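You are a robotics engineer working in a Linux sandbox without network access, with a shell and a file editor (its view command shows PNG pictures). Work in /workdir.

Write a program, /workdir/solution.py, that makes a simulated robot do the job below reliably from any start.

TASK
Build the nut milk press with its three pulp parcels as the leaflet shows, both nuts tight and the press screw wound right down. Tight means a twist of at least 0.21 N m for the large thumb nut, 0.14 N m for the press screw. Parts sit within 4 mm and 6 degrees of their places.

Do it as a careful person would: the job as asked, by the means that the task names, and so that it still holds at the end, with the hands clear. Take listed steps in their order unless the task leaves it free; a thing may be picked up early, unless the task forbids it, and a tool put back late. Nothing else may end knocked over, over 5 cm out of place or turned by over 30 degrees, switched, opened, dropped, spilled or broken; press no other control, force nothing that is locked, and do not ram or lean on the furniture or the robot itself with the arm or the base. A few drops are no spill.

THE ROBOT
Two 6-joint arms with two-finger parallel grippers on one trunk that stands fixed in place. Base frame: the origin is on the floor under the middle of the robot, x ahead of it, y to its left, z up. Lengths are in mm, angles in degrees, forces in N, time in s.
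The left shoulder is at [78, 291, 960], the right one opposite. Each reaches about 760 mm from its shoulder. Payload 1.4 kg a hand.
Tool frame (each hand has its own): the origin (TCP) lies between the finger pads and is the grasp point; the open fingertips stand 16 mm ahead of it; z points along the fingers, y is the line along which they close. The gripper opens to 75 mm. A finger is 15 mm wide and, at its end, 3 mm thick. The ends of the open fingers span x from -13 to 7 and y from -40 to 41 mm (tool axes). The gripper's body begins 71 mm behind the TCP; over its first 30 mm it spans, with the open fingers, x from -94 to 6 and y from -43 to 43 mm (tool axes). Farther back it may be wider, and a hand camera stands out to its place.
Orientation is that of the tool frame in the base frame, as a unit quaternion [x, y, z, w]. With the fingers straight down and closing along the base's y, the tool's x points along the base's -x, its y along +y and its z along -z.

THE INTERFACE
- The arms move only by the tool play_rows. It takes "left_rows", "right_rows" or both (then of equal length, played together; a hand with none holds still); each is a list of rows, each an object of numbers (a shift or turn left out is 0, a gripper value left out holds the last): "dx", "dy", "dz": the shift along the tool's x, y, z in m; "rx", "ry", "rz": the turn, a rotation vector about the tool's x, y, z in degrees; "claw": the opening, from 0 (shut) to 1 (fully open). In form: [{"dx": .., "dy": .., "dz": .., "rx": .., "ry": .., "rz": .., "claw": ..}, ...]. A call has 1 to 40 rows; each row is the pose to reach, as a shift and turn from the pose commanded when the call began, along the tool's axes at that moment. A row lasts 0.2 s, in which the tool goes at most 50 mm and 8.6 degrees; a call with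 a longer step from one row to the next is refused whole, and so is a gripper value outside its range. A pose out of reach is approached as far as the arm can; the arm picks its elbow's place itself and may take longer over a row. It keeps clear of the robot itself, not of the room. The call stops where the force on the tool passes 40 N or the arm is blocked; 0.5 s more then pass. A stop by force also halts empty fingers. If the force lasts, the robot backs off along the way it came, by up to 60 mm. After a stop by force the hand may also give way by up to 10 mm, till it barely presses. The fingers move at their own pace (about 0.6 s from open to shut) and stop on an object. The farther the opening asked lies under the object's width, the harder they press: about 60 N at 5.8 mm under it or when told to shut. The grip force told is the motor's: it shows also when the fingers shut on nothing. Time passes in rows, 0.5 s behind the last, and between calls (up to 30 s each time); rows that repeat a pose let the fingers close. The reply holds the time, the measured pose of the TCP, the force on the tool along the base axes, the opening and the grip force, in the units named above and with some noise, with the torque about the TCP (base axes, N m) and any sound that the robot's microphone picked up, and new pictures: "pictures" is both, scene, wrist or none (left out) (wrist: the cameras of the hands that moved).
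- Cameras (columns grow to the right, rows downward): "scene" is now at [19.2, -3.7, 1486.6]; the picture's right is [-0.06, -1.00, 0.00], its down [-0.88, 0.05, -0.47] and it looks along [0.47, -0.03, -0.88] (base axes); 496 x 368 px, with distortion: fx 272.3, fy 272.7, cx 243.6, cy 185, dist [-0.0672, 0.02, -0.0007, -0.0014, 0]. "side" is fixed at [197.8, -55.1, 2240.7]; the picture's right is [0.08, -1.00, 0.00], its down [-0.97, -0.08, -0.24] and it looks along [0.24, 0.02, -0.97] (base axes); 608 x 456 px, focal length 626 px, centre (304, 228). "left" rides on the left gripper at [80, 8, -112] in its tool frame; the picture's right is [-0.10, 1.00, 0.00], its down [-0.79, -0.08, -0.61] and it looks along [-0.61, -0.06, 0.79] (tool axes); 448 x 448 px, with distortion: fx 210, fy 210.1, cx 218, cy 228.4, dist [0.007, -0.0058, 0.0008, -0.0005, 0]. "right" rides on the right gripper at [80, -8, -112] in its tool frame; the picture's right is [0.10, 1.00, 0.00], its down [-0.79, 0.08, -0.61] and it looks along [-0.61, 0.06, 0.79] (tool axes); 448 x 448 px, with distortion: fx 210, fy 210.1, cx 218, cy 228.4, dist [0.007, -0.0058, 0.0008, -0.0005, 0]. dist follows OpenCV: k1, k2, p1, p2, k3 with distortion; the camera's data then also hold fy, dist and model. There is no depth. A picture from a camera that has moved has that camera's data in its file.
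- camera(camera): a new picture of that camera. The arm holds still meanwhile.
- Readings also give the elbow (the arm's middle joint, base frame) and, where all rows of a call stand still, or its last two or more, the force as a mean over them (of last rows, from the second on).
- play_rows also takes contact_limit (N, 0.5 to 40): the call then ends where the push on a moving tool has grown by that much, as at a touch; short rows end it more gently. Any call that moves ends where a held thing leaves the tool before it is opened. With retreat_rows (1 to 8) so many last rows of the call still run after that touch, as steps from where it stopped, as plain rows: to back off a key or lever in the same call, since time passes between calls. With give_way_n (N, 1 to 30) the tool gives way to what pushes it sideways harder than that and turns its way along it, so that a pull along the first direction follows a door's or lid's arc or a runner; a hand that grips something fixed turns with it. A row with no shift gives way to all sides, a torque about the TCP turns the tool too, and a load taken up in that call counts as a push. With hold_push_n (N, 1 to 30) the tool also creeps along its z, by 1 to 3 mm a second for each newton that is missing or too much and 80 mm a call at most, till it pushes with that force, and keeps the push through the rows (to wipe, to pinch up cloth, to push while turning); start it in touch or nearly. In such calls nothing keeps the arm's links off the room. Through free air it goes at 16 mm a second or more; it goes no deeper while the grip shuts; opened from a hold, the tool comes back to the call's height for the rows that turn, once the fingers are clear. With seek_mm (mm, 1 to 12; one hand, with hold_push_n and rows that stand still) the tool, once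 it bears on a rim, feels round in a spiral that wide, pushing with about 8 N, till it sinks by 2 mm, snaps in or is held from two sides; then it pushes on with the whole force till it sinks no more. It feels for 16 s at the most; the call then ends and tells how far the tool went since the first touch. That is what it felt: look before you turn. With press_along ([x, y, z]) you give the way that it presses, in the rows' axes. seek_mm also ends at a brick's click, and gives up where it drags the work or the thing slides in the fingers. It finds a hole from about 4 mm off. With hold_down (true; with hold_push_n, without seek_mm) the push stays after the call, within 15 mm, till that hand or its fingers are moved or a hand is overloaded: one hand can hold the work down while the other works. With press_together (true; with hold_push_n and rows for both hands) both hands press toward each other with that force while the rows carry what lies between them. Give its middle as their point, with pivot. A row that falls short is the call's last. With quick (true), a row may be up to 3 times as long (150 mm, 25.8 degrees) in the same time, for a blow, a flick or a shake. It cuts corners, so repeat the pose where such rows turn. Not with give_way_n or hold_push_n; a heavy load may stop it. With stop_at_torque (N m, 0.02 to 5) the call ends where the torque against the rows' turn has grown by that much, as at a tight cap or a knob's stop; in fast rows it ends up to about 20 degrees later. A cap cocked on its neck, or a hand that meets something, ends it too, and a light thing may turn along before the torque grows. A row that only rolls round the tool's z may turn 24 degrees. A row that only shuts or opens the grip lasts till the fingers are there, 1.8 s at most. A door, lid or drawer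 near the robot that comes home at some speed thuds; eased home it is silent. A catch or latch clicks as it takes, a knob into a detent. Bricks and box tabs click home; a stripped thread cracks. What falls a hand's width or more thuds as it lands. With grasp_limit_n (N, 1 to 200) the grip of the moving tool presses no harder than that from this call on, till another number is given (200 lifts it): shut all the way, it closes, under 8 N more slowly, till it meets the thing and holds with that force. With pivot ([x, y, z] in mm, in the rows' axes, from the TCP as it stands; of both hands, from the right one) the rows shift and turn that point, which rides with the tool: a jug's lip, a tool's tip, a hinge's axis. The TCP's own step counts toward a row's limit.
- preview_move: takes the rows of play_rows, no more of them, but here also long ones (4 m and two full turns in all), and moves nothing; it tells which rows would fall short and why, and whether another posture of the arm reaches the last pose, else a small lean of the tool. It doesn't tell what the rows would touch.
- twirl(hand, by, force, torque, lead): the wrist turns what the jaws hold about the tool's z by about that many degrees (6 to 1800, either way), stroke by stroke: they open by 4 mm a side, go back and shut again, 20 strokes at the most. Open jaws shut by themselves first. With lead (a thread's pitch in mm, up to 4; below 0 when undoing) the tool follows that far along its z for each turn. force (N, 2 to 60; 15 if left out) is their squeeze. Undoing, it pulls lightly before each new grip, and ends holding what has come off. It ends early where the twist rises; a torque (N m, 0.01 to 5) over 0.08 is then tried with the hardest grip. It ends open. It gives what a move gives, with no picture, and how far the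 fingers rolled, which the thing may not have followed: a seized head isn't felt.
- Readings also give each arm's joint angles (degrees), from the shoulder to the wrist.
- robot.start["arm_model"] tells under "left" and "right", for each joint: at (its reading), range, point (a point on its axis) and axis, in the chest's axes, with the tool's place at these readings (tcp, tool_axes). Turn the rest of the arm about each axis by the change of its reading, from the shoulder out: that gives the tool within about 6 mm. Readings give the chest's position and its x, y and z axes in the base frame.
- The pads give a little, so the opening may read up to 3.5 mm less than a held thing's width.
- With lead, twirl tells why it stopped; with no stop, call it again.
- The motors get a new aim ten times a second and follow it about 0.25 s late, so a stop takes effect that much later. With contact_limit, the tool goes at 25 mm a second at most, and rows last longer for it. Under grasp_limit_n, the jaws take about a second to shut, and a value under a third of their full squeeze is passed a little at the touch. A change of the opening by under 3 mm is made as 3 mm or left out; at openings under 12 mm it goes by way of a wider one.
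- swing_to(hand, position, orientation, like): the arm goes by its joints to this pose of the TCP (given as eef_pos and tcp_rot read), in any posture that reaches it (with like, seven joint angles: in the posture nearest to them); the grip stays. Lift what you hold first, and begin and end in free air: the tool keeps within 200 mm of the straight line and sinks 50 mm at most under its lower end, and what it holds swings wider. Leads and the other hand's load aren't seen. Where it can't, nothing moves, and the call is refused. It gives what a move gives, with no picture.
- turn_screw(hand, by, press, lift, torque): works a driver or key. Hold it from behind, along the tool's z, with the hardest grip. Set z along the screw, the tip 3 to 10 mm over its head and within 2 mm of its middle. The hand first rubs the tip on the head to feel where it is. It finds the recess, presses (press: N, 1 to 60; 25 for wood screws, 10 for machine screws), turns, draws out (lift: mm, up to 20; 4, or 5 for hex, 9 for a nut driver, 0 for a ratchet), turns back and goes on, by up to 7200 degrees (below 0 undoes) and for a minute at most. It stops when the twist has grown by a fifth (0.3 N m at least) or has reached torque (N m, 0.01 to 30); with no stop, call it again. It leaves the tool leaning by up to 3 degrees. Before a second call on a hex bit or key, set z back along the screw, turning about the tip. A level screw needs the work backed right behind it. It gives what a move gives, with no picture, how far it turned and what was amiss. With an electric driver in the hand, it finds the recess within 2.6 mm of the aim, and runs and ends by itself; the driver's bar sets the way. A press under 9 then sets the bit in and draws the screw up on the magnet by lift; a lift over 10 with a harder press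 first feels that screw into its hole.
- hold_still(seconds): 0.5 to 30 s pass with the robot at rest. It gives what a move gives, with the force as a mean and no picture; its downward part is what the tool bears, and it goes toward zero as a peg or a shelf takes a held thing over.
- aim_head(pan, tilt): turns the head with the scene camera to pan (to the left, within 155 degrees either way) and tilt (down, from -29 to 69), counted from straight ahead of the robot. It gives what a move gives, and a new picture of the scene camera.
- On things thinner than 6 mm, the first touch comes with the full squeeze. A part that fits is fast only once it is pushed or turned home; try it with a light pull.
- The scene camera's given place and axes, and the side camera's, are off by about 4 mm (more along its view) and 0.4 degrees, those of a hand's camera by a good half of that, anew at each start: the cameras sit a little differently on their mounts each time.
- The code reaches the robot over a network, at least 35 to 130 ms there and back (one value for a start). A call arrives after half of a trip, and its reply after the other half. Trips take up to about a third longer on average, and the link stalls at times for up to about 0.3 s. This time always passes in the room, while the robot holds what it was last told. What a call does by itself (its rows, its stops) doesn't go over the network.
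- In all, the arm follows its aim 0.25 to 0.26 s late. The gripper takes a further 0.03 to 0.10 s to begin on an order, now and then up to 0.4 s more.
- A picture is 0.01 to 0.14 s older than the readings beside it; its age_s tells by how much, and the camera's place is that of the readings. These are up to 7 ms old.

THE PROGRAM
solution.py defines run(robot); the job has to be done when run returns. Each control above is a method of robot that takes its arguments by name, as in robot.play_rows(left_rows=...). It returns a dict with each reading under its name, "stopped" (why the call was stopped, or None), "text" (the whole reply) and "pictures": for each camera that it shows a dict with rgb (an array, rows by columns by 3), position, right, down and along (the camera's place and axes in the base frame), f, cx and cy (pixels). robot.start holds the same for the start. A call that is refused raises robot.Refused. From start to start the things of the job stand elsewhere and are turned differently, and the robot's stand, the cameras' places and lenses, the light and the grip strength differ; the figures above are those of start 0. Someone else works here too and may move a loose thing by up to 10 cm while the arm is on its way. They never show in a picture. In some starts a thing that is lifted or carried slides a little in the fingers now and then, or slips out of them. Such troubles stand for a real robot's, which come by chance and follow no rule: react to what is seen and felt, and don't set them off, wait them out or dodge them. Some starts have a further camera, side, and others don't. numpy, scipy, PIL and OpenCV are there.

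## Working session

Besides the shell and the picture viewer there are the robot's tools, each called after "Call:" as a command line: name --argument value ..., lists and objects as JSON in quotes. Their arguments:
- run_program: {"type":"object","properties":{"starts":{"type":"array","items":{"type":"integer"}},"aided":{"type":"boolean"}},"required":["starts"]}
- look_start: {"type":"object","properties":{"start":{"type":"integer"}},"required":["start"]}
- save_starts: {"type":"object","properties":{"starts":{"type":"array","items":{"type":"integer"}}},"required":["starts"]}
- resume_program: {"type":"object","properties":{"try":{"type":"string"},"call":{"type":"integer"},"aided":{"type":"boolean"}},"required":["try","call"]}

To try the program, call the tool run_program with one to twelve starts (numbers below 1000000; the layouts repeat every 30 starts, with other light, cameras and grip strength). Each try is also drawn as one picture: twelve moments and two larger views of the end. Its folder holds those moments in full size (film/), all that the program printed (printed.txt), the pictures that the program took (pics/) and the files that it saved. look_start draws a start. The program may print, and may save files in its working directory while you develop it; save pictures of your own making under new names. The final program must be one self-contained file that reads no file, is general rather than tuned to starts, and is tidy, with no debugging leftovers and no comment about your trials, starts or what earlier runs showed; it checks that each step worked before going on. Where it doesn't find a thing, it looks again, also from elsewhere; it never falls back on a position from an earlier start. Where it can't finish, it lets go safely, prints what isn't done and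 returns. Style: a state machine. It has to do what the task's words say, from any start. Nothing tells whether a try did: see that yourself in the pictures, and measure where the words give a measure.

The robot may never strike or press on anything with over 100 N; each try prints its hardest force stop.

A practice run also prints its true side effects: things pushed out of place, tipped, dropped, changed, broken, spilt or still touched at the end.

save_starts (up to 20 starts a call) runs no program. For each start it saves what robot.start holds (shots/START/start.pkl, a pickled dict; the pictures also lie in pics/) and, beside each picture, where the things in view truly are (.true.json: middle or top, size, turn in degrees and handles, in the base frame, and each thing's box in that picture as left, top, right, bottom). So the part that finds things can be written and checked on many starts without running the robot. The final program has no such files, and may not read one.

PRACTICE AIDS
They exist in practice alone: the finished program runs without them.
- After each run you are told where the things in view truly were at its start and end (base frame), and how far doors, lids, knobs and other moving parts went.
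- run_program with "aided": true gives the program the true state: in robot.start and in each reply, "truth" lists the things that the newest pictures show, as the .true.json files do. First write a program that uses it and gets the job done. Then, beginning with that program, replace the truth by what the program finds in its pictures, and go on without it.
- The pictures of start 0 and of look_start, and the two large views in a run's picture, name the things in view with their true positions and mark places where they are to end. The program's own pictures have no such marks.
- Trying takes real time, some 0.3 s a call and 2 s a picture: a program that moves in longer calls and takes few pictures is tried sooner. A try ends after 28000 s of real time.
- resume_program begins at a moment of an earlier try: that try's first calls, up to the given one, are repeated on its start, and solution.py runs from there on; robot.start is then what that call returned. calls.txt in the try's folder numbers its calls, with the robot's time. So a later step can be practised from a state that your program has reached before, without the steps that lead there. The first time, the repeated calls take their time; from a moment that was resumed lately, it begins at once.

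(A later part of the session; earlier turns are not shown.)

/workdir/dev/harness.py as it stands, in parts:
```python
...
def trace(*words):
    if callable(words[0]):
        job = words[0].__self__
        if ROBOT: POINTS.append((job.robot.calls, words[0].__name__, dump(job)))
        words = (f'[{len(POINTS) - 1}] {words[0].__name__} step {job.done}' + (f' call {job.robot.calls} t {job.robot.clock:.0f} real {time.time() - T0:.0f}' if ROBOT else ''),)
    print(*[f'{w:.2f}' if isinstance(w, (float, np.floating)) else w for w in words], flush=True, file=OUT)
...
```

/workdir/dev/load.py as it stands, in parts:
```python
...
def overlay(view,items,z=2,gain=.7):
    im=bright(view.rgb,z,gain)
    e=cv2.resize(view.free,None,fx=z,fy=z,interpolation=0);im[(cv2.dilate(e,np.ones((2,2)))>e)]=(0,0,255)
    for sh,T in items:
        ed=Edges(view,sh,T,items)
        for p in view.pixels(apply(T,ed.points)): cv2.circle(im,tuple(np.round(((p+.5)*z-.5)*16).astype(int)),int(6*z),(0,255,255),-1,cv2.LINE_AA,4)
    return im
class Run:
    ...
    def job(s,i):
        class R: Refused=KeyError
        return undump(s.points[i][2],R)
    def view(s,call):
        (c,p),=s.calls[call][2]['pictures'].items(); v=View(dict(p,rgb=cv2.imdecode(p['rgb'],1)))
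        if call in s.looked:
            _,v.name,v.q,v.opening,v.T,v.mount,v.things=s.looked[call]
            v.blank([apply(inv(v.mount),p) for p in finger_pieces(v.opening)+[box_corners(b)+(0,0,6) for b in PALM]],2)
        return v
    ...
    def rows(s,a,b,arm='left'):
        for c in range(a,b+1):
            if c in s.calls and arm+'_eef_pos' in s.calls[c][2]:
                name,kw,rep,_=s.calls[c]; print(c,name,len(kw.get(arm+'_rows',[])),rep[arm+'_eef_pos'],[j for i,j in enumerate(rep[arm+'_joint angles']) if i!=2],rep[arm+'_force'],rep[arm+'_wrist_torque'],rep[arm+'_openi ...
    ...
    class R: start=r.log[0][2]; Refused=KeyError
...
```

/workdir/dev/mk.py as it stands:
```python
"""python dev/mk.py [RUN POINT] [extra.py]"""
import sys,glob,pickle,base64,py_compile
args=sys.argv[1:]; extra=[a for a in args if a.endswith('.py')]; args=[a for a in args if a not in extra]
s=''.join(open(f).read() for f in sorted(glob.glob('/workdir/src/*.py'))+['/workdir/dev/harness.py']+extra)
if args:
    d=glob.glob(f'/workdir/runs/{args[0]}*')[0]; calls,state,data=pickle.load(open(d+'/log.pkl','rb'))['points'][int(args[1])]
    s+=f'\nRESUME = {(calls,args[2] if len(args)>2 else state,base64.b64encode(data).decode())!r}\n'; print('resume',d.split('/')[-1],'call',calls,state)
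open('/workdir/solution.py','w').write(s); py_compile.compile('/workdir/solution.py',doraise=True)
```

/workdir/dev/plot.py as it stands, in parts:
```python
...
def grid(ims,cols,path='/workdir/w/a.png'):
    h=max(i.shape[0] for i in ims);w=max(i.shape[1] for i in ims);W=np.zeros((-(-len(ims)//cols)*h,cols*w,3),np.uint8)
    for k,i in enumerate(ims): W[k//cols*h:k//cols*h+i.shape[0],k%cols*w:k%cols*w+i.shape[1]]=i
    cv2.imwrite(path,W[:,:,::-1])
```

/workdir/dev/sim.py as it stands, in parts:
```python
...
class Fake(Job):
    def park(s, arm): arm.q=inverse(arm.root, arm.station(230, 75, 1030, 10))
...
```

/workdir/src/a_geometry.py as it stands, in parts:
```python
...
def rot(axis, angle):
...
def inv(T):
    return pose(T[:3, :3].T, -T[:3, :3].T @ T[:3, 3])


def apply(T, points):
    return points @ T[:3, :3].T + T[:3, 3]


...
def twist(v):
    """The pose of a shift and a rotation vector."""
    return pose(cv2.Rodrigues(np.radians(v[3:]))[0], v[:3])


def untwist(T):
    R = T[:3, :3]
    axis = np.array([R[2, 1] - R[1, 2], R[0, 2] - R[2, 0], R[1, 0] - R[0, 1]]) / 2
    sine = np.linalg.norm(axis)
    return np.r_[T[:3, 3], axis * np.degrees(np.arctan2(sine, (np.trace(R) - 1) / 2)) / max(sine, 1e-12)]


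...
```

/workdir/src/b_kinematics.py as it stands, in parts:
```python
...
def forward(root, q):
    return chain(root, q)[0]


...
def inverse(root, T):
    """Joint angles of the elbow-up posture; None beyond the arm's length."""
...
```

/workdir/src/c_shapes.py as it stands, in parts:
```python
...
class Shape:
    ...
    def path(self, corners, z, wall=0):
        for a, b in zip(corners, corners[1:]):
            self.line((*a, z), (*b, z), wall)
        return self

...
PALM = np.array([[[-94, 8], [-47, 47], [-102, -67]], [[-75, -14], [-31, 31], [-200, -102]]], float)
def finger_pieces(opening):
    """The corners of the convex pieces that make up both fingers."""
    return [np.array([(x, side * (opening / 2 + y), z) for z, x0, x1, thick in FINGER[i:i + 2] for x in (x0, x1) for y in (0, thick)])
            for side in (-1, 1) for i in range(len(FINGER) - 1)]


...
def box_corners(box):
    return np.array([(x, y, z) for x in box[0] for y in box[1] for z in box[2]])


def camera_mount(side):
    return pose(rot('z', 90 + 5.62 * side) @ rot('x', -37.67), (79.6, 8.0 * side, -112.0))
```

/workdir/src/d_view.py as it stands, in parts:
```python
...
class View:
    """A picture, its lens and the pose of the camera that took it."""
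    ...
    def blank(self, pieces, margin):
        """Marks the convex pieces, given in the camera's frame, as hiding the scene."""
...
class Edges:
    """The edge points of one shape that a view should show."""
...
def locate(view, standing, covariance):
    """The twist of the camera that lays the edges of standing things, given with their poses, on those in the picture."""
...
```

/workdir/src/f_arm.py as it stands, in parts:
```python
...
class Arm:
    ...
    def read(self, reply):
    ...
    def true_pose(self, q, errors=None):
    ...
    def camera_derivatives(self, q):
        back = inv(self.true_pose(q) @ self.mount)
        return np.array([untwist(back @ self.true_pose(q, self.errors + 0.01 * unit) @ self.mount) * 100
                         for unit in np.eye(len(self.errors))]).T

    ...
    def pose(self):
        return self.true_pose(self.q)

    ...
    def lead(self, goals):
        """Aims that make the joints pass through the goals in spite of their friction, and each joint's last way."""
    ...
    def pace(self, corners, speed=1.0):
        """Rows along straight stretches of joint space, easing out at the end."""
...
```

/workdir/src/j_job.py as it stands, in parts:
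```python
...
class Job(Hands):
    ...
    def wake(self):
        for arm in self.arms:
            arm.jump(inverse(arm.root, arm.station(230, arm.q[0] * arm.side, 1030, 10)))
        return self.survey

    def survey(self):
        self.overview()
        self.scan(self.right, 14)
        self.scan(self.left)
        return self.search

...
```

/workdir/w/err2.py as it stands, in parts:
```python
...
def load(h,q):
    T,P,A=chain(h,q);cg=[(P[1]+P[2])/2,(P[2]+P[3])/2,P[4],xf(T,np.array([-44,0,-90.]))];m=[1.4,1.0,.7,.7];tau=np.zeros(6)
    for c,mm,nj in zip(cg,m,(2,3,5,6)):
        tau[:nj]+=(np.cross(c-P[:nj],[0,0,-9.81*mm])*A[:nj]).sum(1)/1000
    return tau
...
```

View /workdir/w/a.png

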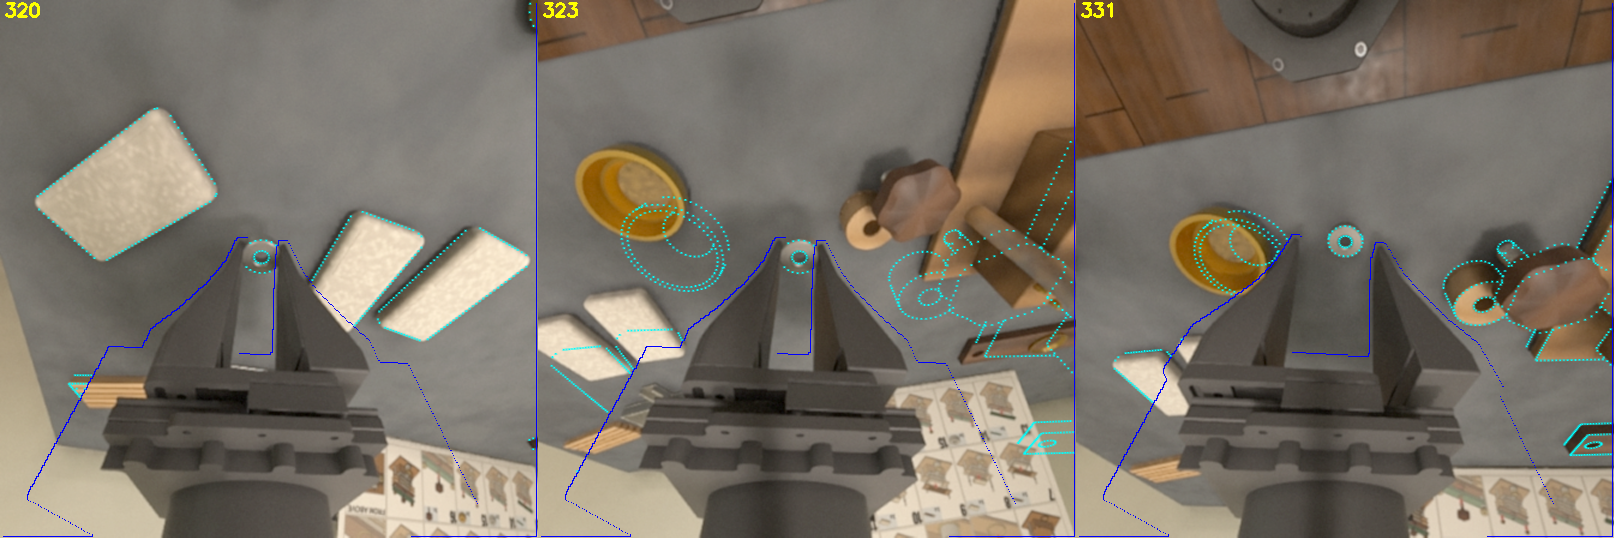

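```bash
cd /workdir; cat > w/t.py <<'E'
exec(open('/workdir/dev/load.py').read())
r=Run('018_start36')
J=r.job(21); arm=J.right; ims=[]
for c in (323,331):
    v=r.view(c); T1=v.T; v.T=arm.true_pose(v.q)@arm.mount; print(untwist(inv(v.T)@T1), v.q, r.calls[c][2]['pictures']['right'].get('age_s'))
    items=[(t.shape,t.T) for t in J.world.known]
    ims.append(overlay(v,items,1.5))
    camera = np.zeros((6, len(J.world.cov))); camera[:, arm.slots] = arm.camera_derivatives(v.q); S=camera@J.world.cov@camera.T; print(np.sqrt(np.diag(S)))
grid(ims,2)
for c in (17,15,13,11,9,7): print(c, r.looked[c][2], [(t[0],round(float(t[2]),2)) for t in r.looked[c][6] if t[2]])
E
python w/t.py
```

```text
[-0.2  -0.68 -0.71 -0.08  0.   -0.02] [43.45 81.39 19.28 88.27  0.83 55.61] 0.118
[1.38 1.72 1.51 0.43 0.36 0.32]
[-5.62 -4.6  -0.37 -0.44  0.16  0.43] [43.44 73.74 33.6  82.48  0.87 55.6 ] 0.107
[1.38 1.69 1.48 0.43 0.36 0.32]
17 [-44.39  29.66  55.33  72.56  -1.14 -13.3 ] []
15 [-52.1   -0.72 103.19  76.91  -0.06  17.2 ] [('parcel', 0.81)]
13 [-15.4   29.22  56.36  71.76   0.25  13.4 ] [('parcel', 0.86), ('pan', 0.81), ('short rack', 0.85)]
11 [ 28.8    5.72  96.28  77.36  -0.14 -17.  ] [('parcel', 0.6), ('parcel', 0.77), ('parcel', 0.76), ('pan', 0.83), ('short rack', 0.84), ('rack', 0.78), ('base', 0.8), ('nut', 0.85), ('nut', 0.86), ('collar', 0.86), ('sieve', 0.82), ('collar', 0.86), ('holder', 0.84)]
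9 [16.09 29.95 55.1  72.54 -0.05 -0.2 ] [('parcel', 0.62), ('parcel', 0.77), ('pan', 0.79), ('short rack', 0.85), ('rack', 0.83), ('board', 0.79), ('base', 0.8), ('collar', 0.86), ('holder', 0.82)]
7 [ -6.31   0.99 102.68  76.59   1.45  -1.7 ] [('parcel', 0.66), ('parcel', 0.83), ('parcel', 0.81), ('pan', 0.85), ('short rack', 0.74), ('base', 0.8), ('nut', 0.84), ('nut', 0.86), ('collar', 0.85), ('sieve', 0.84), ('collar', 0.86)]
```

View /workdir/w/a.png

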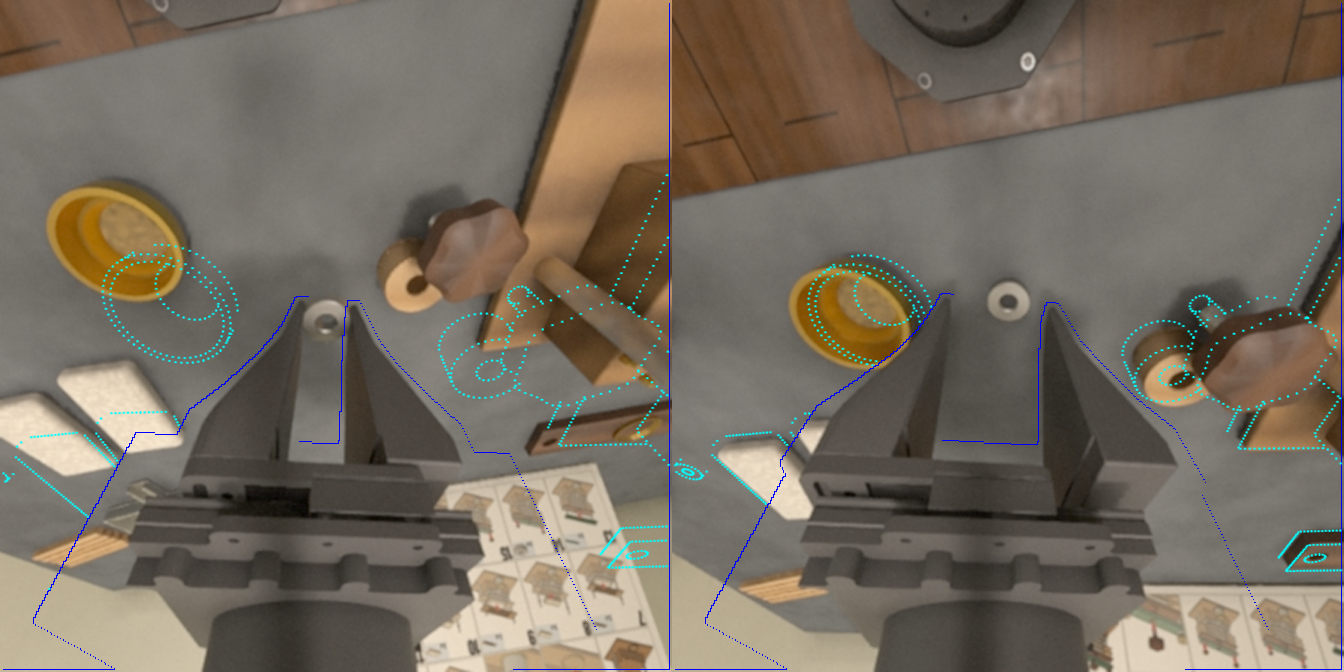

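```bash
cd /workdir; cat > w/t.py <<'E'
exec(open('/workdir/dev/load.py').read())
import collections
for nm in ('018_start36','018_start31','017_start2'):
  r=Run(nm); out=[]
  for c,l in r.looked.items():
    (n,p),=r.calls[c][2]['pictures'].items(); v=View(dict(p,rgb=np.zeros((8,8,3),np.uint8))); side=1 if n=='left' else -1
    d=untwist(inv(forward(np.array([60.,300*side,960]),l[2])@camera_mount(side))@v.T); out.append((c,side,d))
  for side in (1,-1):
    m=np.median([d for c,s,d in out if s==side],0); print(nm,side,m)
    for c,s,d in out:
        if s==side and (np.linalg.norm((d-m)[:3])>1.0 or np.linalg.norm((d-m)[3:])>.3): print('  ',c,d-m, r.looked[c][2])
print(Run('018_start36').calls[323][2].keys())
E
python w/t.py
```

```text
018_start36 1 [-0.33 -0.08  0.21 -0.1  -0.04  0.03]
   26 [ 1.18  0.07 -0.02 -0.    0.1  -0.04] [  1.46  29.46  55.48  71.9   -0.66 -13.2 ]
   166 [ 1.06  0.1  -0.28 -0.03  0.23  0.  ] [-14.21  28.76  56.92  69.89  -2.25 -14.3 ]
   192 [ 1.07  0.06  0.29  0.01  0.16 -0.16] [ 17.91  27.48  58.85  69.26  -2.14 -13.8 ]
   227 [ 0.12  0.56  0.97 -0.09  0.13 -0.11] [  7.03  20.32  80.2   77.18   6.65 -80.1 ]
   230 [ 0.2   0.94  1.07 -0.14  0.17 -0.16] [  7.04  19.22  83.22  74.4    6.05 -79.8 ]
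   240 [ 0.38  0.95  0.87 -0.12  0.1  -0.12] [  7.11  19.22  83.2   74.38   5.95 -79.8 ]
   252 [ 0.15  0.72  0.87 -0.03  0.14 -0.13] [  6.96  18.89  83.7   74.01   5.83 -80.1 ]
   262 [ 0.31  0.94  0.55  0.03  0.11 -0.14] [  7.01  18.39  92.1   65.3    5.46 -79.7 ]
   291 [ 0.67 -0.61 -0.55  0.1   0.19 -0.08] [14.01 32.02 65.64 80.62 -1.84 47.4 ]
   298 [ 0.75 -0.6  -0.41 -0.02  0.22 -0.14] [13.88 30.9  72.11 74.91 -1.26 47.2 ]
   374 [ 1.02 -0.03  0.06 -0.05  0.27 -0.03] [-14.44  28.09  58.11  69.12  -2.26 -14.2 ]
   398 [ 1.28  0.31 -0.17 -0.05  0.24  0.01] [-14.49  27.55  59.22  69.08  -2.24 -14.2 ]
018_start36 -1 [ 0.44  0.54  0.32 -0.11  0.04  0.01]
   9 [ 0.11  0.01  1.13 -0.25 -0.05 -0.01] [16.09 29.95 55.1  72.54 -0.05 -0.2 ]
   201 [ 0.46  1.41 -0.   -0.59 -0.09 -0.08] [-1.9  41.68 35.19 88.   -0.35 -2.5 ]
   209 [-0.02  0.79  1.13 -0.12  0.02 -0.18] [-59.32  32.73  51.57  80.45  -2.26 -13.  ]
   323 [ 0.25  1.8  -1.41 -0.53  0.48  0.32] [43.45 81.39 19.28 88.27  0.83 55.61]
018_start31 1 [-0.32 -1.1   0.31 -0.05  0.01 -0.01]
   66 [-1.17 -0.3  -0.08 -0.05 -0.13 -0.05] [ -9.79  32.13 130.83 -48.51   3.45   0.1 ]
   81 [-1.04 -0.13 -0.   -0.06 -0.12  0.04] [ -6.19  31.5  132.28 -49.51   2.45  -0.1 ]
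   115 [-1.09  0.09  0.31 -0.11 -0.01  0.04] [-14.06  22.54 143.85 -50.71   4.06   0.4 ]
   127 [-1.03 -0.01  0.08 -0.05 -0.09 -0.08] [ -4.6   26.17 142.56 -54.22   3.65  -0.1 ]
   150 [-1.03 -0.45 -0.2  -0.1  -0.02  0.08] [ 58.71  44.5   86.81  48.71   3.26 -22.5 ]
   174 [0.73 0.67 0.53 0.04 0.02 0.1 ] [ 5.27 19.29 91.81 69.52  1.64 81.1 ]
   239 [-0.    0.99  0.54  0.1  -0.    0.13] [-8.66 26.87 77.95 74.88  2.47 52.71]
   350 [-0.15 -0.55 -0.86  0.01 -0.05 -0.03] [ 33.98  19.82  84.51  76.19   2.76 -83.3 ]
   510 [-0.09 -0.98 -0.58 -0.05 -0.05  0.07] [  3.69  22.66  76.38  81.6    0.55 -83.3 ]
   522 [ 0.11 -0.89 -0.78 -0.07 -0.07  0.07] [  3.59  23.26  79.39  78.75   1.03 -83.31]
   531 [-0.23 -1.02 -0.9   0.03 -0.05  0.02] [  3.23  22.06  81.6   76.73   2.45 -83.39]
   543 [-0.08 -0.64 -0.82  0.02 -0.04  0.04] [  3.34  22.04  82.07  76.25   2.47 -83.31]
   585 [ 0.17 -0.79 -0.91 -0.01 -0.08  0.09] [  3.03  22.25  81.41  76.77   2.46 -83.71]
   601 [-0.04 -0.76 -0.84  0.01 -0.03  0.  ] [  3.11  22.09  82.28  75.89   2.45 -83.4 ]
   614 [-0.06 -0.77 -0.71  0.01 -0.06  0.03] [  3.3   22.    82.22  76.02   2.45 -83.4 ]
   641 [ 0.07 -0.82 -0.67 -0.01  0.01  0.02] [  3.21  22.26  82.39  75.72   2.35 -83.3 ]
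   665 [-0.1  -0.75 -0.73 -0.06 -0.04  0.02] [  3.18  22.22  82.64  75.53   2.36 -83.4 ]
   712 [ 0.06 -0.52 -0.89 -0.   -0.09 -0.  ] [ 18.44  18.06  84.34  77.9    2.62 -83.3 ]
   726 [ 0.17 -0.65 -1.08  0.02 -0.08  0.05] [ 18.54  18.2   84.58  77.48   2.64 -83.2 ]
   764 [-0.12 -0.92 -0.82 -0.02 -0.05  0.03] [ 18.66  18.01  85.69  76.49   2.57 -83.  ]
   795 [0.23 0.81 0.64 0.06 0.03 0.01] [ 5.09 19.12 85.23 75.91  2.63 76.7 ]
018_start31 -1 [ 0.1  -0.06 -0.39 -0.11  0.01  0.03]
017_start2 1 [-0.16 -0.21 -0.01 -0.08  0.05 -0.02]
017_start2 -1 [ 0.36  0.36  0.07 -0.07  0.06  0.03]
   87 [-0.99  0.2   0.18 -0.04 -0.08  0.12] [65.89 63.4  46.31 68.01  0.36  8.  ]
dict_keys(['stopped', 'text', 'taken', 'pictures'])
```

```bash
cd /workdir; cat > w/t.py <<'E'
exec(open('/workdir/dev/load.py').read())
r=Run('018_start36')
J=r.job(21); arm=J.right; ims=[]
v=r.view(323); items=[(t.shape,t.T) for t in J.world.known]
best=[]
for q in ([43.45,75.4,26,84,.83,55.6],[43.45,81.4,8.3,88.27,.83,55.6],[43.45,78,19.3,88.27,.83,55.6],[43.45,81.4,19.3,80,.83,55.6]):
    v.T=arm.true_pose(np.array(q))@arm.mount
    st=[(Edges(v,s,T,items),T) for s,T in items]; st=[(e,T) for e,T in st if len(e)>20]
    turn=locate(v,st,np.diag([6,6,6,1.,1,1])**2); v.T=v.T@twist(turn)
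    print(q,turn, inverse(arm.root, v.T@inv(arm.mount)@inv(arm.true_pose(v.q))@forward(arm.root,v.q)), (v.T@inv(arm.mount))[:3,3]-arm.true_pose(v.q)[:3,3], untwist(inv(arm.true_pose(v.q))@v.T@inv(arm.mount)))
    ims.append(overlay(v,items,.9))
grid(ims,4)
E
python w/t.py
```

```text
[43.45, 75.4, 26, 84, 0.83, 55.6] [15.4  14.28 -7.69 -0.62  2.3   0.68] None [17.67 25.8  37.95] [ -9.14  27.64 -39.64  -5.26  -2.27  -0.94]
[43.45, 81.4, 8.3, 88.27, 0.83, 55.6] [-8.98 -7.47 -0.51  0.19 -0.23 -0.02] [43.39 67.36 36.98 74.    0.94 55.62] [20.2  18.92 38.94] [-13.29  21.57 -40.5   -9.05  -5.52  -0.01]
[43.45, 78, 19.3, 88.27, 0.83, 55.6] [13.91 11.52 -0.79 -1.18  2.71  1.07] None [21.09 25.33 37.91] [-12.57  28.05 -39.74  -5.73  -2.68  -0.88]
[43.45, 81.4, 19.3, 80, 0.83, 55.6] [  0.63  21.4  -27.64  -1.68   0.95   0.93] [43.5  73.92 24.88 79.92  0.37 55.82] [26.2  23.64 34.37] [-18.07  27.85 -36.39  -8.43  -5.81   0.09]
```

View /workdir/w/a.png

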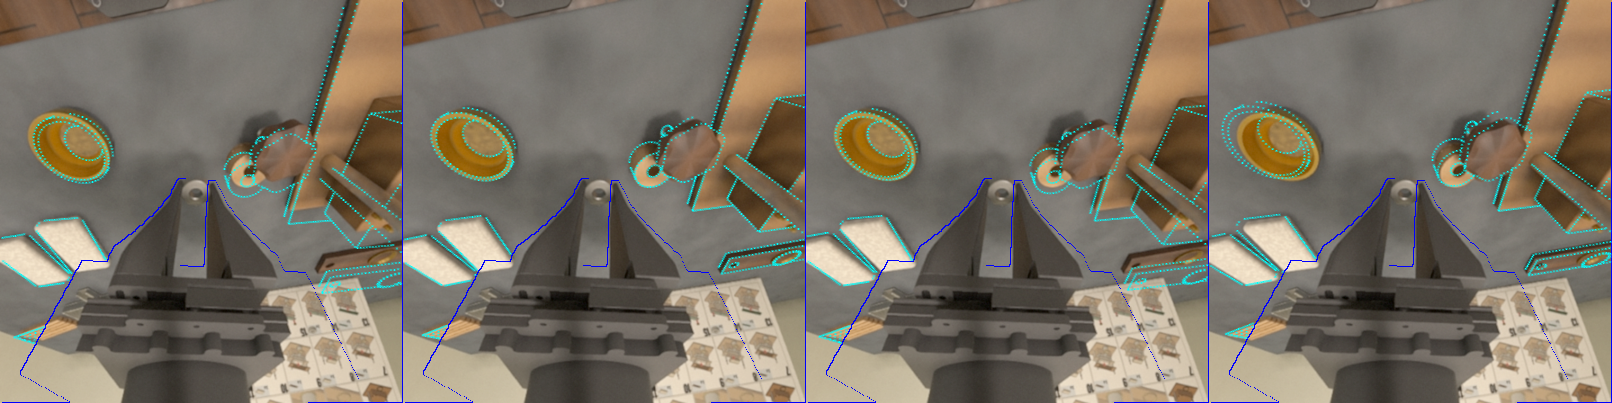

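```bash
cd /workdir; cat > w/t.py <<'E'
exec(open('/workdir/dev/load.py').read())
np.set_printoptions(precision=1,suppress=True,linewidth=200)
for nm in ('018_start36','017_start2','017_start63'):
  r=Run(nm); J=r.job(len(r.points)-1)
  for arm in J.arms:
    print(nm,arm.name,arm.errors[:24]); rows=[]
    for c,l in r.looked.items():
        if l[1]==arm.name and sum(1 for t in l[6] if t[2] and t[2]>.7 and not t[3])>=3:
            T=l[4]@inv(l[5]); N=forward(arm.root,l[2]); R=rot('z',-l[2][0]); d=R@(T[:3,3]-N[:3,3]); a=R@untwist(pose(T[:3,:3]@N[:3,:3].T,0))[3:]
            rows.append((c,l[2],d,a))
    rows.sort(key=lambda x:x[1][2])
    for x in rows[:7]+rows[7::max(1,len(rows)//6)]: print('   ',*x)
E
python w/t.py
```

```text
018_start36 left [ 7.2  1.7 -2.6 -0.2 -0.9 -0.2 -0.4  0.   0.3  2.4  2.   0.4 -0.   0.1 -0.1  0.3  0.7 -0.   0.1  0.6  0.2 -0.   0.1 -0. ]
    30 [30.5 29.8 55.2 72.2  0.9 13.4] [-3.6 -0.1 -2.9] [ 1.5  2.6 -0.1]
    26 [  1.5  29.5  55.5  71.9  -0.7 -13.2] [-3.9  3.2 -2.5] [ 1.9  2.2 -0.4]
    22 [-30.   29.5  55.6  72.1   0.1  -0.2] [-5.4  7.  -2.5] [ 2.2  2.4 -0.2]
    162 [-45.8  29.   55.9  69.9  -2.5  -0.9] [-7.2  6.5 -4.2] [2.7 2.5 0.1]
    394 [-46.1  29.1  56.2  69.7  -2.4  -1. ] [-7.   7.5 -3.7] [2.5 2.5 0.1]
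    346 [-46.   28.9  56.7  70.   -2.5  -1.1] [-6.8  7.4 -3.8] [2.5 2.5 0.1]
    370 [-46.   28.7  56.7  69.8  -2.5  -1.1] [-6.8  7.6 -3.8] [2.6 2.5 0.1]
    166 [-14.2  28.8  56.9  69.9  -2.2 -14.3] [-4.8  4.  -2.6] [ 2.1  2.2 -0.3]
    378 [14.6 26.9 59.8 68.7 -1.1 13. ] [-3.1  2.7 -2.2] [ 1.6  2.4 -0. ]
    240 [  7.1  19.2  83.2  74.4   5.9 -79.8] [-3.8  3.  -0.7] [ 1.7  2.2 -0.9]
    396 [-59.1   6.3  96.8  74.9  -3.1  16. ] [-7.4 11.2 -0.1] [ 2.9  2.  -0.8]
    392 [-24.2  -0.2 104.3  74.5  -2.5  -1.6] [-4.4  8.5  1.6] [ 2.4  2.  -1. ]
    65 [ -5.2  35.9 123.5 -47.5  -2.5  -1.1] [  1.2   0.8 -10. ] [1.3 2.4 1. ]
018_start36 right [-27.9  -5.2   6.   -0.3  -0.1   0.1   0.2  -0.3   0.1  -5.8   0.4   2.8   0.    0.1   0.    0.3   0.6   0.   -0.8   0.4   0.2   0.1  -0.8   0. ]
    331 [43.4 73.7 33.6 82.5  0.9 55.6] [-4.8 18.5 -5.6] [-0.8 -6.1 -2.6]
    201 [-1.9 41.7 35.2 88.  -0.3 -2.5] [ 5.9 -2.6 25. ] [  1.6 -10.1  -2.2]
    175 [28.3 39.3 38.5 86.5  0.7 -4.1] [-2.8 14.7  6.4] [ 0.8 -5.9 -2.2]
    179 [-1.4 38.8 41.8 85.5  0.1 10.9] [-3.5  0.   7.1] [ 0.7 -5.9 -2.2]
    308 [ 9.  62.5 50.8 72.3  2.1 -8.8] [-6.8  5.1 -1.8] [ 0.3 -6.  -2.6]
    320 [ 8.9 63.7 51.7 71.1 -0.5 -8.7] [-6.2  4.1 -2.4] [ 0.1 -6.2 -2.5]
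    9 [16.1 29.9 55.1 72.5 -0.  -0.2] [-2.5 10.5  9.6] [ 1.3 -6.  -2.1]
    13 [-15.4  29.2  56.4  71.8   0.2  13.4] [-0.7 -2.4 12.3] [ 0.8 -6.  -1.8]
    177 [ 39.7  11.9  92.4  81.3  -0.3 -22.7] [-0.2 20.3 -1. ] [ 0.  -6.4 -2.7]
    199 [-21.8   6.9  95.9  82.   -0.   -0.1] [  1.1 -10.2   0.6] [-0.  -6.9 -2.5]
    181 [-35.    5.2 100.1  80.1   0.8  17.3] [  4.6 -15.8   1.4] [-0.2 -6.6 -2.5]
017_start2 left [ 5.3  0.6  0.   0.  -1.   0.2  0.3  0.6  0.2 -0.6  0.2 -0.2  0.   0.1 -0.1  0.5  0.7  0.  -0.1 -0.  -0.8  0.3 -0.3 -0. ]
    64 [-38.1  75.7  24.3  75.3   0.1  -7. ] [ 5.4  9.9 -3.6] [ 0.5 -0.7  0.6]
    72 [-38.1  72.9  32.5  71.1  -0.   -7. ] [ 5.6 10.2 -4.3] [ 0.5 -0.6  0.8]
    22 [-29.9  30.   54.9  72.7  -0.1  -0.1] [4.8 7.6 0.4] [ 0.2 -0.6  0.5]
    30 [30.6 29.5 55.8 72.6  0.6 13.4] [6.2 2.6 0.2] [-0.9 -0.4  0.6]
    26 [  1.6  29.3  56.5  71.8  -0.6 -13.4] [5.9 5.  1.9] [-0.1 -0.5  0.5]
    32 [-36.2  50.1  74.2  56.   -0.8 -38.3] [ 4.8  9.6 -1.3] [ 0.6 -0.7  0.5]
    40 [-36.   50.5  74.7  55.7  -0.8 -38.2] [ 5.   9.4 -2. ] [ 0.6 -0.8  0.5]
    24 [-43.2   6.2  96.1  77.2   0.1  16.9] [4.8 6.4 0.8] [ 0.3 -0.8  0.7]
    28 [ 37.8  -1.1 103.9  76.5   0.2 -17.2] [8.4 0.3 1.8] [-0.7 -0.6  0.4]
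    53 [-29.6  30.7 107.7  36.    4.7 -41.9] [6.3 7.2 0.1] [ 0.7 -1.   0.6]
    51 [ 27.5  18.2 129.   34.2   1.4  28.2] [ 7.3 -0.7  0.5] [-0.7 -0.6  0.6]
017_start2 right [20.4  0.7 -1.1 -0.6 -0.9 -0.  -0.   0.   0.3  2.5  0.6 -1.6 -0.   0.1 -0.1  0.5  0.7 -0.   1.  -0.3  0.3 -0.1 -0.1  0. ]
    75 [65.9 62.8 44.7 69.4  1.7  7.1] [ -5.2 -22.   -6.5] [-0.4  3.4  1.8]
    87 [65.9 63.4 46.3 68.   0.4  8. ] [ -4.1 -21.8  -6.7] [-0.4  3.2  1.8]
    9 [15.9 29.9 55.  72.3 -0.   0.1] [ 6.6 -3.1  0.7] [-0.5  2.3  1.3]
    11 [ 28.7   5.9  96.5  77.2  -0.1 -17. ] [ 6.1 -7.1  4.9] [-0.5  2.1  1.4]
    7 [ -6.2   0.7 103.1  76.3   0.3   0.4] [3.8 1.1 8.3] [0.2 1.6 1. ]
    98 [ 44.5   9.8 134.8  34.6   0.2   1.6] [  3.1 -16.3  -0.4] [-0.5  2.6  1.5]
    90 [ 45.    9.2 135.6  33.4   0.1   2. ] [  2.9 -16.    0. ] [-0.4  2.6  1.7]
017_start63 left [ 1.6  9.7  1.2 -0.  -0.9 -0.   0.1  0.7  0.3  0.8 -0.7 -1.9 -0.   0.  -0.   0.3  0.7 -0.   0.6  0.3  0.2  0.   0.1 -0. ]
    163 [-51.7  72.8  28.   77.   -0.3  26.2] [-12.1   6.8  -5.6] [-0.1  2.1  1.8]
    171 [-51.4  74.7  28.2  77.8   1.   25.5] [-10.    8.9  -4.4] [-0.   1.4  2.1]
    365 [-20.2  71.5  31.4  79.8   2.8 -32.8] [-8.5  7.5 -2.2] [-0.8  0.7  3.4]
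    464 [-38.7  71.   32.4  73.   -1.  -97.1] [-7.8  6.6 -2.6] [0.  1.3 1.8]
    480 [-38.3  70.6  35.1  72.8  -0.6 -96.9] [-9.2  7.6 -5.3] [0.1 1.7 1.9]
    807 [-40.4  67.1  40.7  62.6  -1.4   6. ] [-10.9   6.7  -2.5] [-0.5  1.8  1.8]
    817 [-39.8  66.9  41.8  61.3  -0.3   6.2] [-11.    8.6  -3.1] [-0.2  1.8  2. ]
    405 [-56.2  62.3  45.3  54.4  -1.3   5.1] [-12.9   6.2  -5.3] [-0.   2.2  1.9]
    852 [  2.8  21.7  76.5  81.1   8.5 -82.5] [-1.1  6.8  1.1] [-0.9  0.9  1.9]
    96 [ -3.6  41.7  91.1  49.5  30.6 -94.7] [-1.2  8.4 -0.2] [-0.7  0.2  2. ]
    28 [ 38.1  -0.5 103.2  77.1   0.3 -17. ] [3.2 1.8 1.3] [-1.1  1.   2.1]
    620 [  5.8  19.5 115.9  34.5  -3.9 -80.3] [-1.8  7.6  0.6] [-1.   1.4  1.9]
    331 [ -1.7  23.6 123.3  32.4   3.5   1.1] [-3.9  7.4  1.8] [-0.7  0.9  2.1]
017_start63 right [-23.2   7.5   4.5  -0.2  -0.8   0.    0.    1.3  -0.6  -4.2  -0.8  -2.4  -0.    0.   -0.    0.3   0.8  -0.    1.4   0.6   0.   -0.3  -0.2  -0.1]
    594 [33.5 78.7 24.9 83.5  4.3 50.1] [-2.2 15.4 -5.7] [-1.3 -4.8  2.5]
    531 [38.4 70.2 33.9 64.3  2.5 -4. ] [ 3.7 14.7  0.6] [-2.  -4.1  2.4]
    586 [33.5 69.8 35.4 78.5  4.1 50.4] [ 0.6 15.5 -3.8] [-1.6 -4.8  2.4]
    539 [38.3 70.8 36.2 61.5  3.1 -4.3] [ 3.1 14.7  0.1] [-2.1 -4.1  2.4]
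    450 [13.4 69.7 39.7 55.5 -4.3 15.1] [-3.7  7.7  3. ] [-1.4 -4.3  2.5]
    675 [ 9.9 67.8 40.8 78.6  1.5 13.6] [-6.   7.5 -2.2] [-0.8 -4.7  2.9]
    440 [13.3 66.5 43.1 52.5 -4.6 14.8] [-3.6  8.   4.1] [-1.6 -4.3  2.5]
    804 [28.  67.2 44.6 74.4  4.1 74.7] [ 0.5 14.7 -2.1] [-1.1 -4.8  2.7]
    686 [27.5 66.5 46.5 73.   4.  74.9] [-0.2 14.3 -2.1] [-1.3 -4.5  2.6]
    9 [15.7 29.9 54.9 72.5  0.6 -0.3] [ 2.6 11.2  7.4] [-1.9 -4.1  2.2]
    461 [ 29.   44.8  85.7  35.3  11.6 -26.4] [ 2.7 11.1  3.8] [-2.  -4.3  2.1]
    528 [-12.4  35.1 102.2  33.4   5.9 -17.8] [-5.1 -0.4  4.3] [-1.  -5.1  2.5]
    15 [-52.   -0.8 103.6  76.6  -0.   16.9] [  3.1 -12.4   3.1] [-0.6 -4.5  2.9]
```

```bash
cd /workdir; cat > dev/t_lim.py <<'E'
def main(job, state):
    job.wake(); job.survey()
    arm = job.right
    job.park(job.left)
    Q = [[10, 18, 76, j, 0, 0] for j in (78, 83, 85, 87, 89)] + [[10, 45, e, 70, 0, 0] for e in (45, 35, 28, 24, 20, 17)] + [[10, 42, 35, j, 0, 0] for j in (80, 84, 86, 88)]
    import copy
    for q in Q:
        q = np.array(q, float)
        try:
            rows = arm.pace([arm.q, q]); aims, _ = arm.lead(rows)
            steps = aims + aims[-1:]
            arm.read(job.robot.play_rows(right_rows=arm.rows(steps))); arm.aim = steps[-1]
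        except Exception as e: trace('refused', e); continue
        trace('goal', q, 'aim', arm.aim, 'q', arm.q, arm.reply['stopped'])
        for _ in range(3):
            arm.read(job.robot.hold_still(seconds=0.5)); trace('     q', arm.q, arm.reply['right_force'])
        view = arm.view(); T0_ = view.T = arm.true_pose(arm.q) @ arm.mount
        view.blank([apply(inv(arm.mount), p) for p in finger_pieces(75) + [box_corners(b) for b in PALM]], 2)
        items = [(t.shape, t.T) for t in job.world.known]
        st = [(e, T) for e, T in [(Edges(view, s, T, items), T) for s, T in items] if len(e) > 20]
        trace('     turn', locate(view, st, np.diag([6, 6, 6, 1.5, 1, 1]) ** 2) if st else None, len(st))
E
python dev/mk.py dev/t_lim.py
```

```text
(no output)
```

Call:
run_program --starts '[36]'

```text
start 36: the program ran to its end; ended at 126 s after 90 calls; force stops 0; side effects: none; picture: runs/019_start36/film.png
truly, at the start (base frame, mm): press base middle [556.0, 98.0, 846.0], turned -88.0 degrees; catch cup middle [329.0, 297.0, 758.0], turned -70.0 degrees; brass sieve middle [354.0, -8.0, 752.0], turned 90.0 degrees; drip pan middle [669.0, -138.0, 748.0], turned -81.0 degrees; short drain rack middle [743.0, -302.0, 745.0], turned -70.0 degrees; pulp parcel middle [485.0, -85.0, 748.0], turned -4.0 degrees; long press rack middle [467.0, 439.0, 744.0], turned -88.0 degrees; pulp parcel middle [501.0, -160.0, 748.0], turned 2.0 degrees; long press rack middle [581.0, 397.0, 744.0], turned -90.0 degrees; pulp parcel middle [493.0, -322.0, 748.0], turned 139.0 degrees; pressing board middle [661.0, 404.0, 748.0], turned -90.0 degrees; red thrust block middle [319.0, 418.0, 748.0], turned -125.0 degrees; green cross bar middle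 [398.0, 375.0, 747.0], turned -90.0 degrees; steel collar middle [414.0, 29.0, 744.0], turned -98.0 degrees; steel collar middle [487.0, -237.0, 744.0], turned -153.0 degrees; large thumb nut middle [337.0, -159.0, 747.0], turned -20.0 degrees
truly, at the end (base frame, mm): press base middle [556.0, 98.0, 846.0], turned -88.0 degrees; catch cup middle [329.0, 297.0, 758.0], turned -70.0 degrees; brass sieve middle [354.0, -8.0, 752.0], turned 90.0 degrees; drip pan middle [669.0, -138.0, 748.0], turned -81.0 degrees; short drain rack middle [743.0, -302.0, 745.0], turned -70.0 degrees; pulp parcel middle [485.0, -85.0, 748.0], turned -4.0 degrees; long press rack middle [467.0, 439.0, 744.0], turned -88.0 degrees; pulp parcel middle [501.0, -160.0, 748.0], turned 2.0 degrees; long press rack middle [581.0, 397.0, 744.0], turned -90.0 degrees; pulp parcel middle [493.0, -322.0, 748.0], turned 139.0 degrees; pressing board middle [661.0, 404.0, 748.0], turned -90.0 degrees; red thrust block middle [319.0, 418.0, 748.0], turned -125.0 degrees; green cross bar middle [398.0, 375.0, 747.0], turned -90.0 degrees; steel collar middle [414.0, 29.0, 744.0], turned -98.0 degrees; steel collar middle [487.0, -237.0, 744.0], turned -153.0 degrees; large thumb nut middle [337.0, -159.0, 747.0], turned -20.0 degrees
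END 0
```

```bash
cd /workdir; cat runs/019*/trace.txt | cut -c1-200
```

```text
goal [10. 18. 76. 78.  0.  0.] aim [10.4 19.3 74.7 79.1  1.1  0.7] q [ 9.9 18.3 75.5 80.3  1.7 -0.1] None
     q [ 9.9 18.3 75.4 80.3  1.7 -0.1] [-6.5, -1.2, -3.7]
     q [ 9.9 18.4 75.4 80.3  1.7 -0.1] [-6.8, -2.2, -3.0]
     q [ 9.9 18.4 75.4 80.3  1.7 -0.1] [-6.4, -1.3, -3.2]
     turn [ 0.5 -0.7 -1.3 -0.2  0.   0.1] 15
goal [10. 18. 76. 83.  0.  0.] aim [10.4 16.5 76.9 84.1 -1.1  0.7] q [10.  18.  76.  83.  -0.1 -0.1] None
     q [10.  18.  76.  83.  -0.1 -0.1] [5.9, -0.2, 2.8]
     q [10.  18.  76.  83.  -0.1 -0.1] [5.7, -0.1, 2.1]
     q [10.  18.  76.1 83.  -0.1 -0.1] [5.7, 0.5, 1.8]
     turn [ 0.8  0.3 -0.9 -0.1 -0.   0.1] 15
goal [10. 18. 76. 85.  0.  0.] aim [10.4 19.3 74.7 86.1 -1.1  0.7] q [10.  18.3 75.6 84.6 -0.1 -0.1] None
     q [10.  18.3 75.6 84.6 -0.1 -0.1] [-3.6, -1.7, -1.2]
     q [10.  18.3 75.6 84.6 -0.1 -0.1] [-2.7, -0.5, -1.4]
     q [10.  18.3 75.6 84.6 -0.1 -0.1] [-3.7, -0.8, -2.4]
     turn [ 0.5  0.2 -0.8 -0.2  0.   0.2] 15
goal [10. 18. 76. 87.  0.  0.] aim [10.4 16.5 76.9 88.1  1.1  0.7] q [10.1 17.7 76.7 86.5  0.1 -0.1] None
     q [10.1 17.7 76.7 86.6  0.2 -0.1] [4.2, 0.2, 1.2]
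     q [10.1 17.7 76.7 86.6  0.2 -0.1] [5.9, -0.6, 1.5]
     q [10.1 17.7 76.7 86.6  0.2 -0.1] [4.6, 0.5, 1.6]
     turn [ 0.4  0.5 -0.8 -0.2 -0.3  0.1] 15
     ~ 52 {'right hand out of reach, approached as far as the arm can': 'row 2 (row 2: joint 4 at its end (1 is at the shoulder); short by 8.0 mm and 3.0 degrees)'}
goal [10. 18. 76. 89.  0.  0.] aim [10.4 19.3 74.7 90.1 -1.1  0.7] q [10.1 17.9 76.4 86.8  0.2 -0.1] None
     q [10.1 17.9 76.4 86.8  0.2 -0.1] [-1.5, -1.1, -0.9]
     q [10.1 17.9 76.4 86.8  0.2 -0.1] [-1.7, -0.8, -0.7]
     q [10.1 17.9 76.4 86.8  0.2 -0.1] [-0.4, -0.3, -0.6]
     turn [ 0.4 -0.2 -0.9 -0.3 -0.2  0.1] 15
goal [10. 45. 45. 70.  0.  0.] aim [ 9.6 46.3 43.7 68.7 -1.1  0.7] q [10.1 43.9 44.7 67.6  0.2  1. ] None
     q [10.1 43.9 44.7 67.6  0.2  1. ] [0.8, 0.1, 2.3]
     q [10.  44.  44.7 67.6  0.2  1. ] [1.1, 0.5, 3.1]
     q [10.  44.  44.7 67.6  0.2  1. ] [0.7, 0.3, 2.4]
     turn [ 0.5 -1.9 -2.  -0.4 -0.1 -0.3] 5
goal [10. 45. 35. 70.  0.  0.] aim [ 9.6 46.3 33.7 71.1 -1.1 -0.9] q [10.  45.7 37.8 69.1  0.2  0.9] None
     q [10.  45.7 37.8 69.1  0.2  0.9] [0.1, 1.6, -1.0]
     q [10.  45.6 38.  69.   0.2  0.9] [1.6, 0.5, -1.7]
     q [10.  45.6 38.  69.   0.2  0.9] [1.5, 0.5, -0.6]
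     turn [ 1.9 -4.3 -4.2 -0.3 -0.4 -0.1] 3
goal [10. 45. 28. 70.  0.  0.] aim [ 9.6 43.5 26.7 71.1 -1.1 -0.9] q [ 9.8 43.  30.8 69.1  0.2  0.9] None
     q [ 9.7 43.  30.8 69.1  0.2  0.9] [3.4, 1.6, 0.5]
     q [ 9.7 43.  30.7 69.1  0.2  0.9] [3.8, 1.5, 0.2]
     q [ 9.7 43.  30.7 69.1  0.2  0.9] [3.6, 2.1, 0.3]
     turn [ 0.5 -4.7 -5.4 -0.1 -0.3 -0. ] 3
goal [10. 45. 24. 70.  0.  0.] aim [10.3 46.3 22.7 71.1 -1.1 -0.9] q [ 9.8 44.4 27.3 68.2  0.2  0.9] None
     q [ 9.8 44.4 27.6 68.2  0.2  0.9] [6.5, 1.1, 4.3]
     q [ 9.8 44.3 27.6 68.2  0.2  0.9] [6.9, 1.7, 4.0]
     q [ 9.8 44.3 27.6 68.2  0.2  0.9] [6.3, 0.9, 3.9]
     turn [ 0.8 -5.8 -6.3 -0.2 -0.4 -0.1] 3
goal [10. 45. 20. 70.  0.  0.] aim [10.3 46.3 18.7 71.1 -1.1 -0.9] q [ 9.8 42.1 32.  64.9  0.2  0.9] None
     q [ 9.8 42.1 32.  64.8  0.2  0.9] [1.4, 1.2, -2.6]
     q [ 9.8 42.1 31.9 64.8  0.2  0.9] [-0.2, 0.1, -2.4]
     q [ 9.8 42.  31.9 64.8  0.2  0.9] [0.5, 0.6, -1.5]
     turn [-1.7 -4.5 -5.5 -0.1 -0.1  0.1] 3
goal [10. 45. 17. 70.  0.  0.] aim [10.3 46.3 15.7 71.1 -1.1 -0.9] q [ 9.8 43.  25.7 66.1  0.2  0.9] None
     q [ 9.8 42.2 27.1 65.2  0.2  0.9] [6.3, 1.4, 2.8]
     q [ 9.8 42.2 27.1 65.2  0.2  0.9] [5.2, 1.5, 2.0]
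     q [ 9.8 42.2 27.1 65.2  0.2  0.9] [5.9, 0.6, 2.4]
     turn None 0
refused row 1 steps farther than a row can; nothing moved
refused row 1 steps farther than a row can; nothing moved
refused row 1 steps farther than a row can; nothing moved
refused row 1 steps farther than a row can; nothing moved
```

```bash
cd /workdir; cat > w/t.py <<'E'
exec(open('/workdir/dev/load.py').read())
np.set_printoptions(precision=1,suppress=True,linewidth=200)
import os
for d in sorted(glob.glob('/workdir/runs/01[5-8]*')):
  if not os.path.exists(d+'/log.pkl'): continue
  S=pickle.load(open(d+'/log.pkl','rb')).get('sent') or {}
  for c,(name,aims,q,*_,who) in S.items():
    if q[3]>86.3 or q[2]<27 or (who=='follow<travel' and np.abs(aims[-1]-q).max()>2.8): print(d[-11:],c,name,aims[-1],q,who)
E
python w/t.py | awk 'NR<70'
```

```text
/017_start2 62 left [-38.5  74.9  25.5  75.4  -1.3  -6.2] [-38.1  75.5  24.8  75.1   0.   -7. ] follow<travel
/017_start2 63 left [-38.1  75.   24.6  75.   -0.   -7. ] [-38.1  75.7  24.3  75.3   0.1  -7. ] relax<inspect
017_start40 300 left [ -23.7   76.6   28.5   68.8   -9.8 -102. ] [ -23.6   75.7   26.5   67.9   -9.9 -101.9] pulse<trim
017_start40 338 left [ -23.7   74.7   25.9   73.2   -9.4 -102.4] [ -23.7   75.3   26.7   72.7   -9.5 -102.3] follow<pick
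017_start40 339 left [ -23.7   74.7   26.6   72.6  -10.  -102.4] [ -23.7   74.1   26.    71.5   -9.5 -102.3] relax<recover
017_start46 410 right [ 25.2  72.1  27.7  76.6  -1.7 -73. ] [ 25.3  73.   26.1  77.3  -1.3 -73.1] relax<inspect
017_start46 412 right [ 43.7  70.   30.8  75.    1.3 102.3] [ 43.3  73.2  30.2  76.    0.4 101.1] follow<travel
017_start63 161 left [-51.7  75.7  24.4  77.8  -0.8  26.8] [-51.7  72.8  28.4  76.9  -0.2  26.3] follow<travel
017_start63 355 left [-20.5  75.5  23.4  84.6   3.5 -35. ] [-20.2  73.2  25.5  82.7   2.7 -34.4] follow<travel
017_start63 356 left [-20.1  73.   25.   83.    2.7 -34.5] [-20.2  73.8  26.1  83.2   2.6 -34.4] relax<inspect
017_start63 358 left [-20.1  79.9  22.5  78.7   3.8 -32.1] [-20.2  78.   24.2  79.6   2.7 -32.9] follow<put
017_start63 361 left [-20.1  78.1  27.1  77.9   2.8 -32.9] [-20.2  77.9  26.4  77.8   2.8 -32.8] grip<release
017_start63 362 left [-20.1  78.1  27.1  77.9   2.8 -32.9] [-20.2  77.9  26.4  77.8   2.8 -32.8] grip<release
017_start63 451 right [ 29.7  41.5  87.6  32.6  12.  -26.6] [ 29.1  44.5  86.9  35.2  10.6 -25.5] follow<travel
017_start63 593 right [33.5 78.1 23.3 85.8  4.4 50.1] [33.5 78.7 24.9 83.5  4.3 50.1] follow<release
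018_start34 270 left [-0.7 35.2 57.1 86.   2.6 -6.7] [-0.8 33.8 58.6 83.1  1.5 -5.9] follow<travel
018_start36 174 right [28.6 40.7 39.1 85.4  1.5 -3.5] [28.3 39.3 38.5 86.5  0.7 -4.1] follow<travel
018_start36 200 right [-1.4 41.5 37.8 85.7 -1.5 -3.3] [-1.9 41.7 35.2 88.  -0.3 -2.5] follow<travel
018_start36 321 right [43.7 76.8 25.2 84.9  1.9 56.5] [43.5 81.6 18.1 89.7  0.8 55.5] follow<travel
018_start36 322 right [43.4 81.4 18.1 89.5  0.9 55.4] [43.5 81.4 19.3 88.3  0.8 55.6] relax<inspect
```

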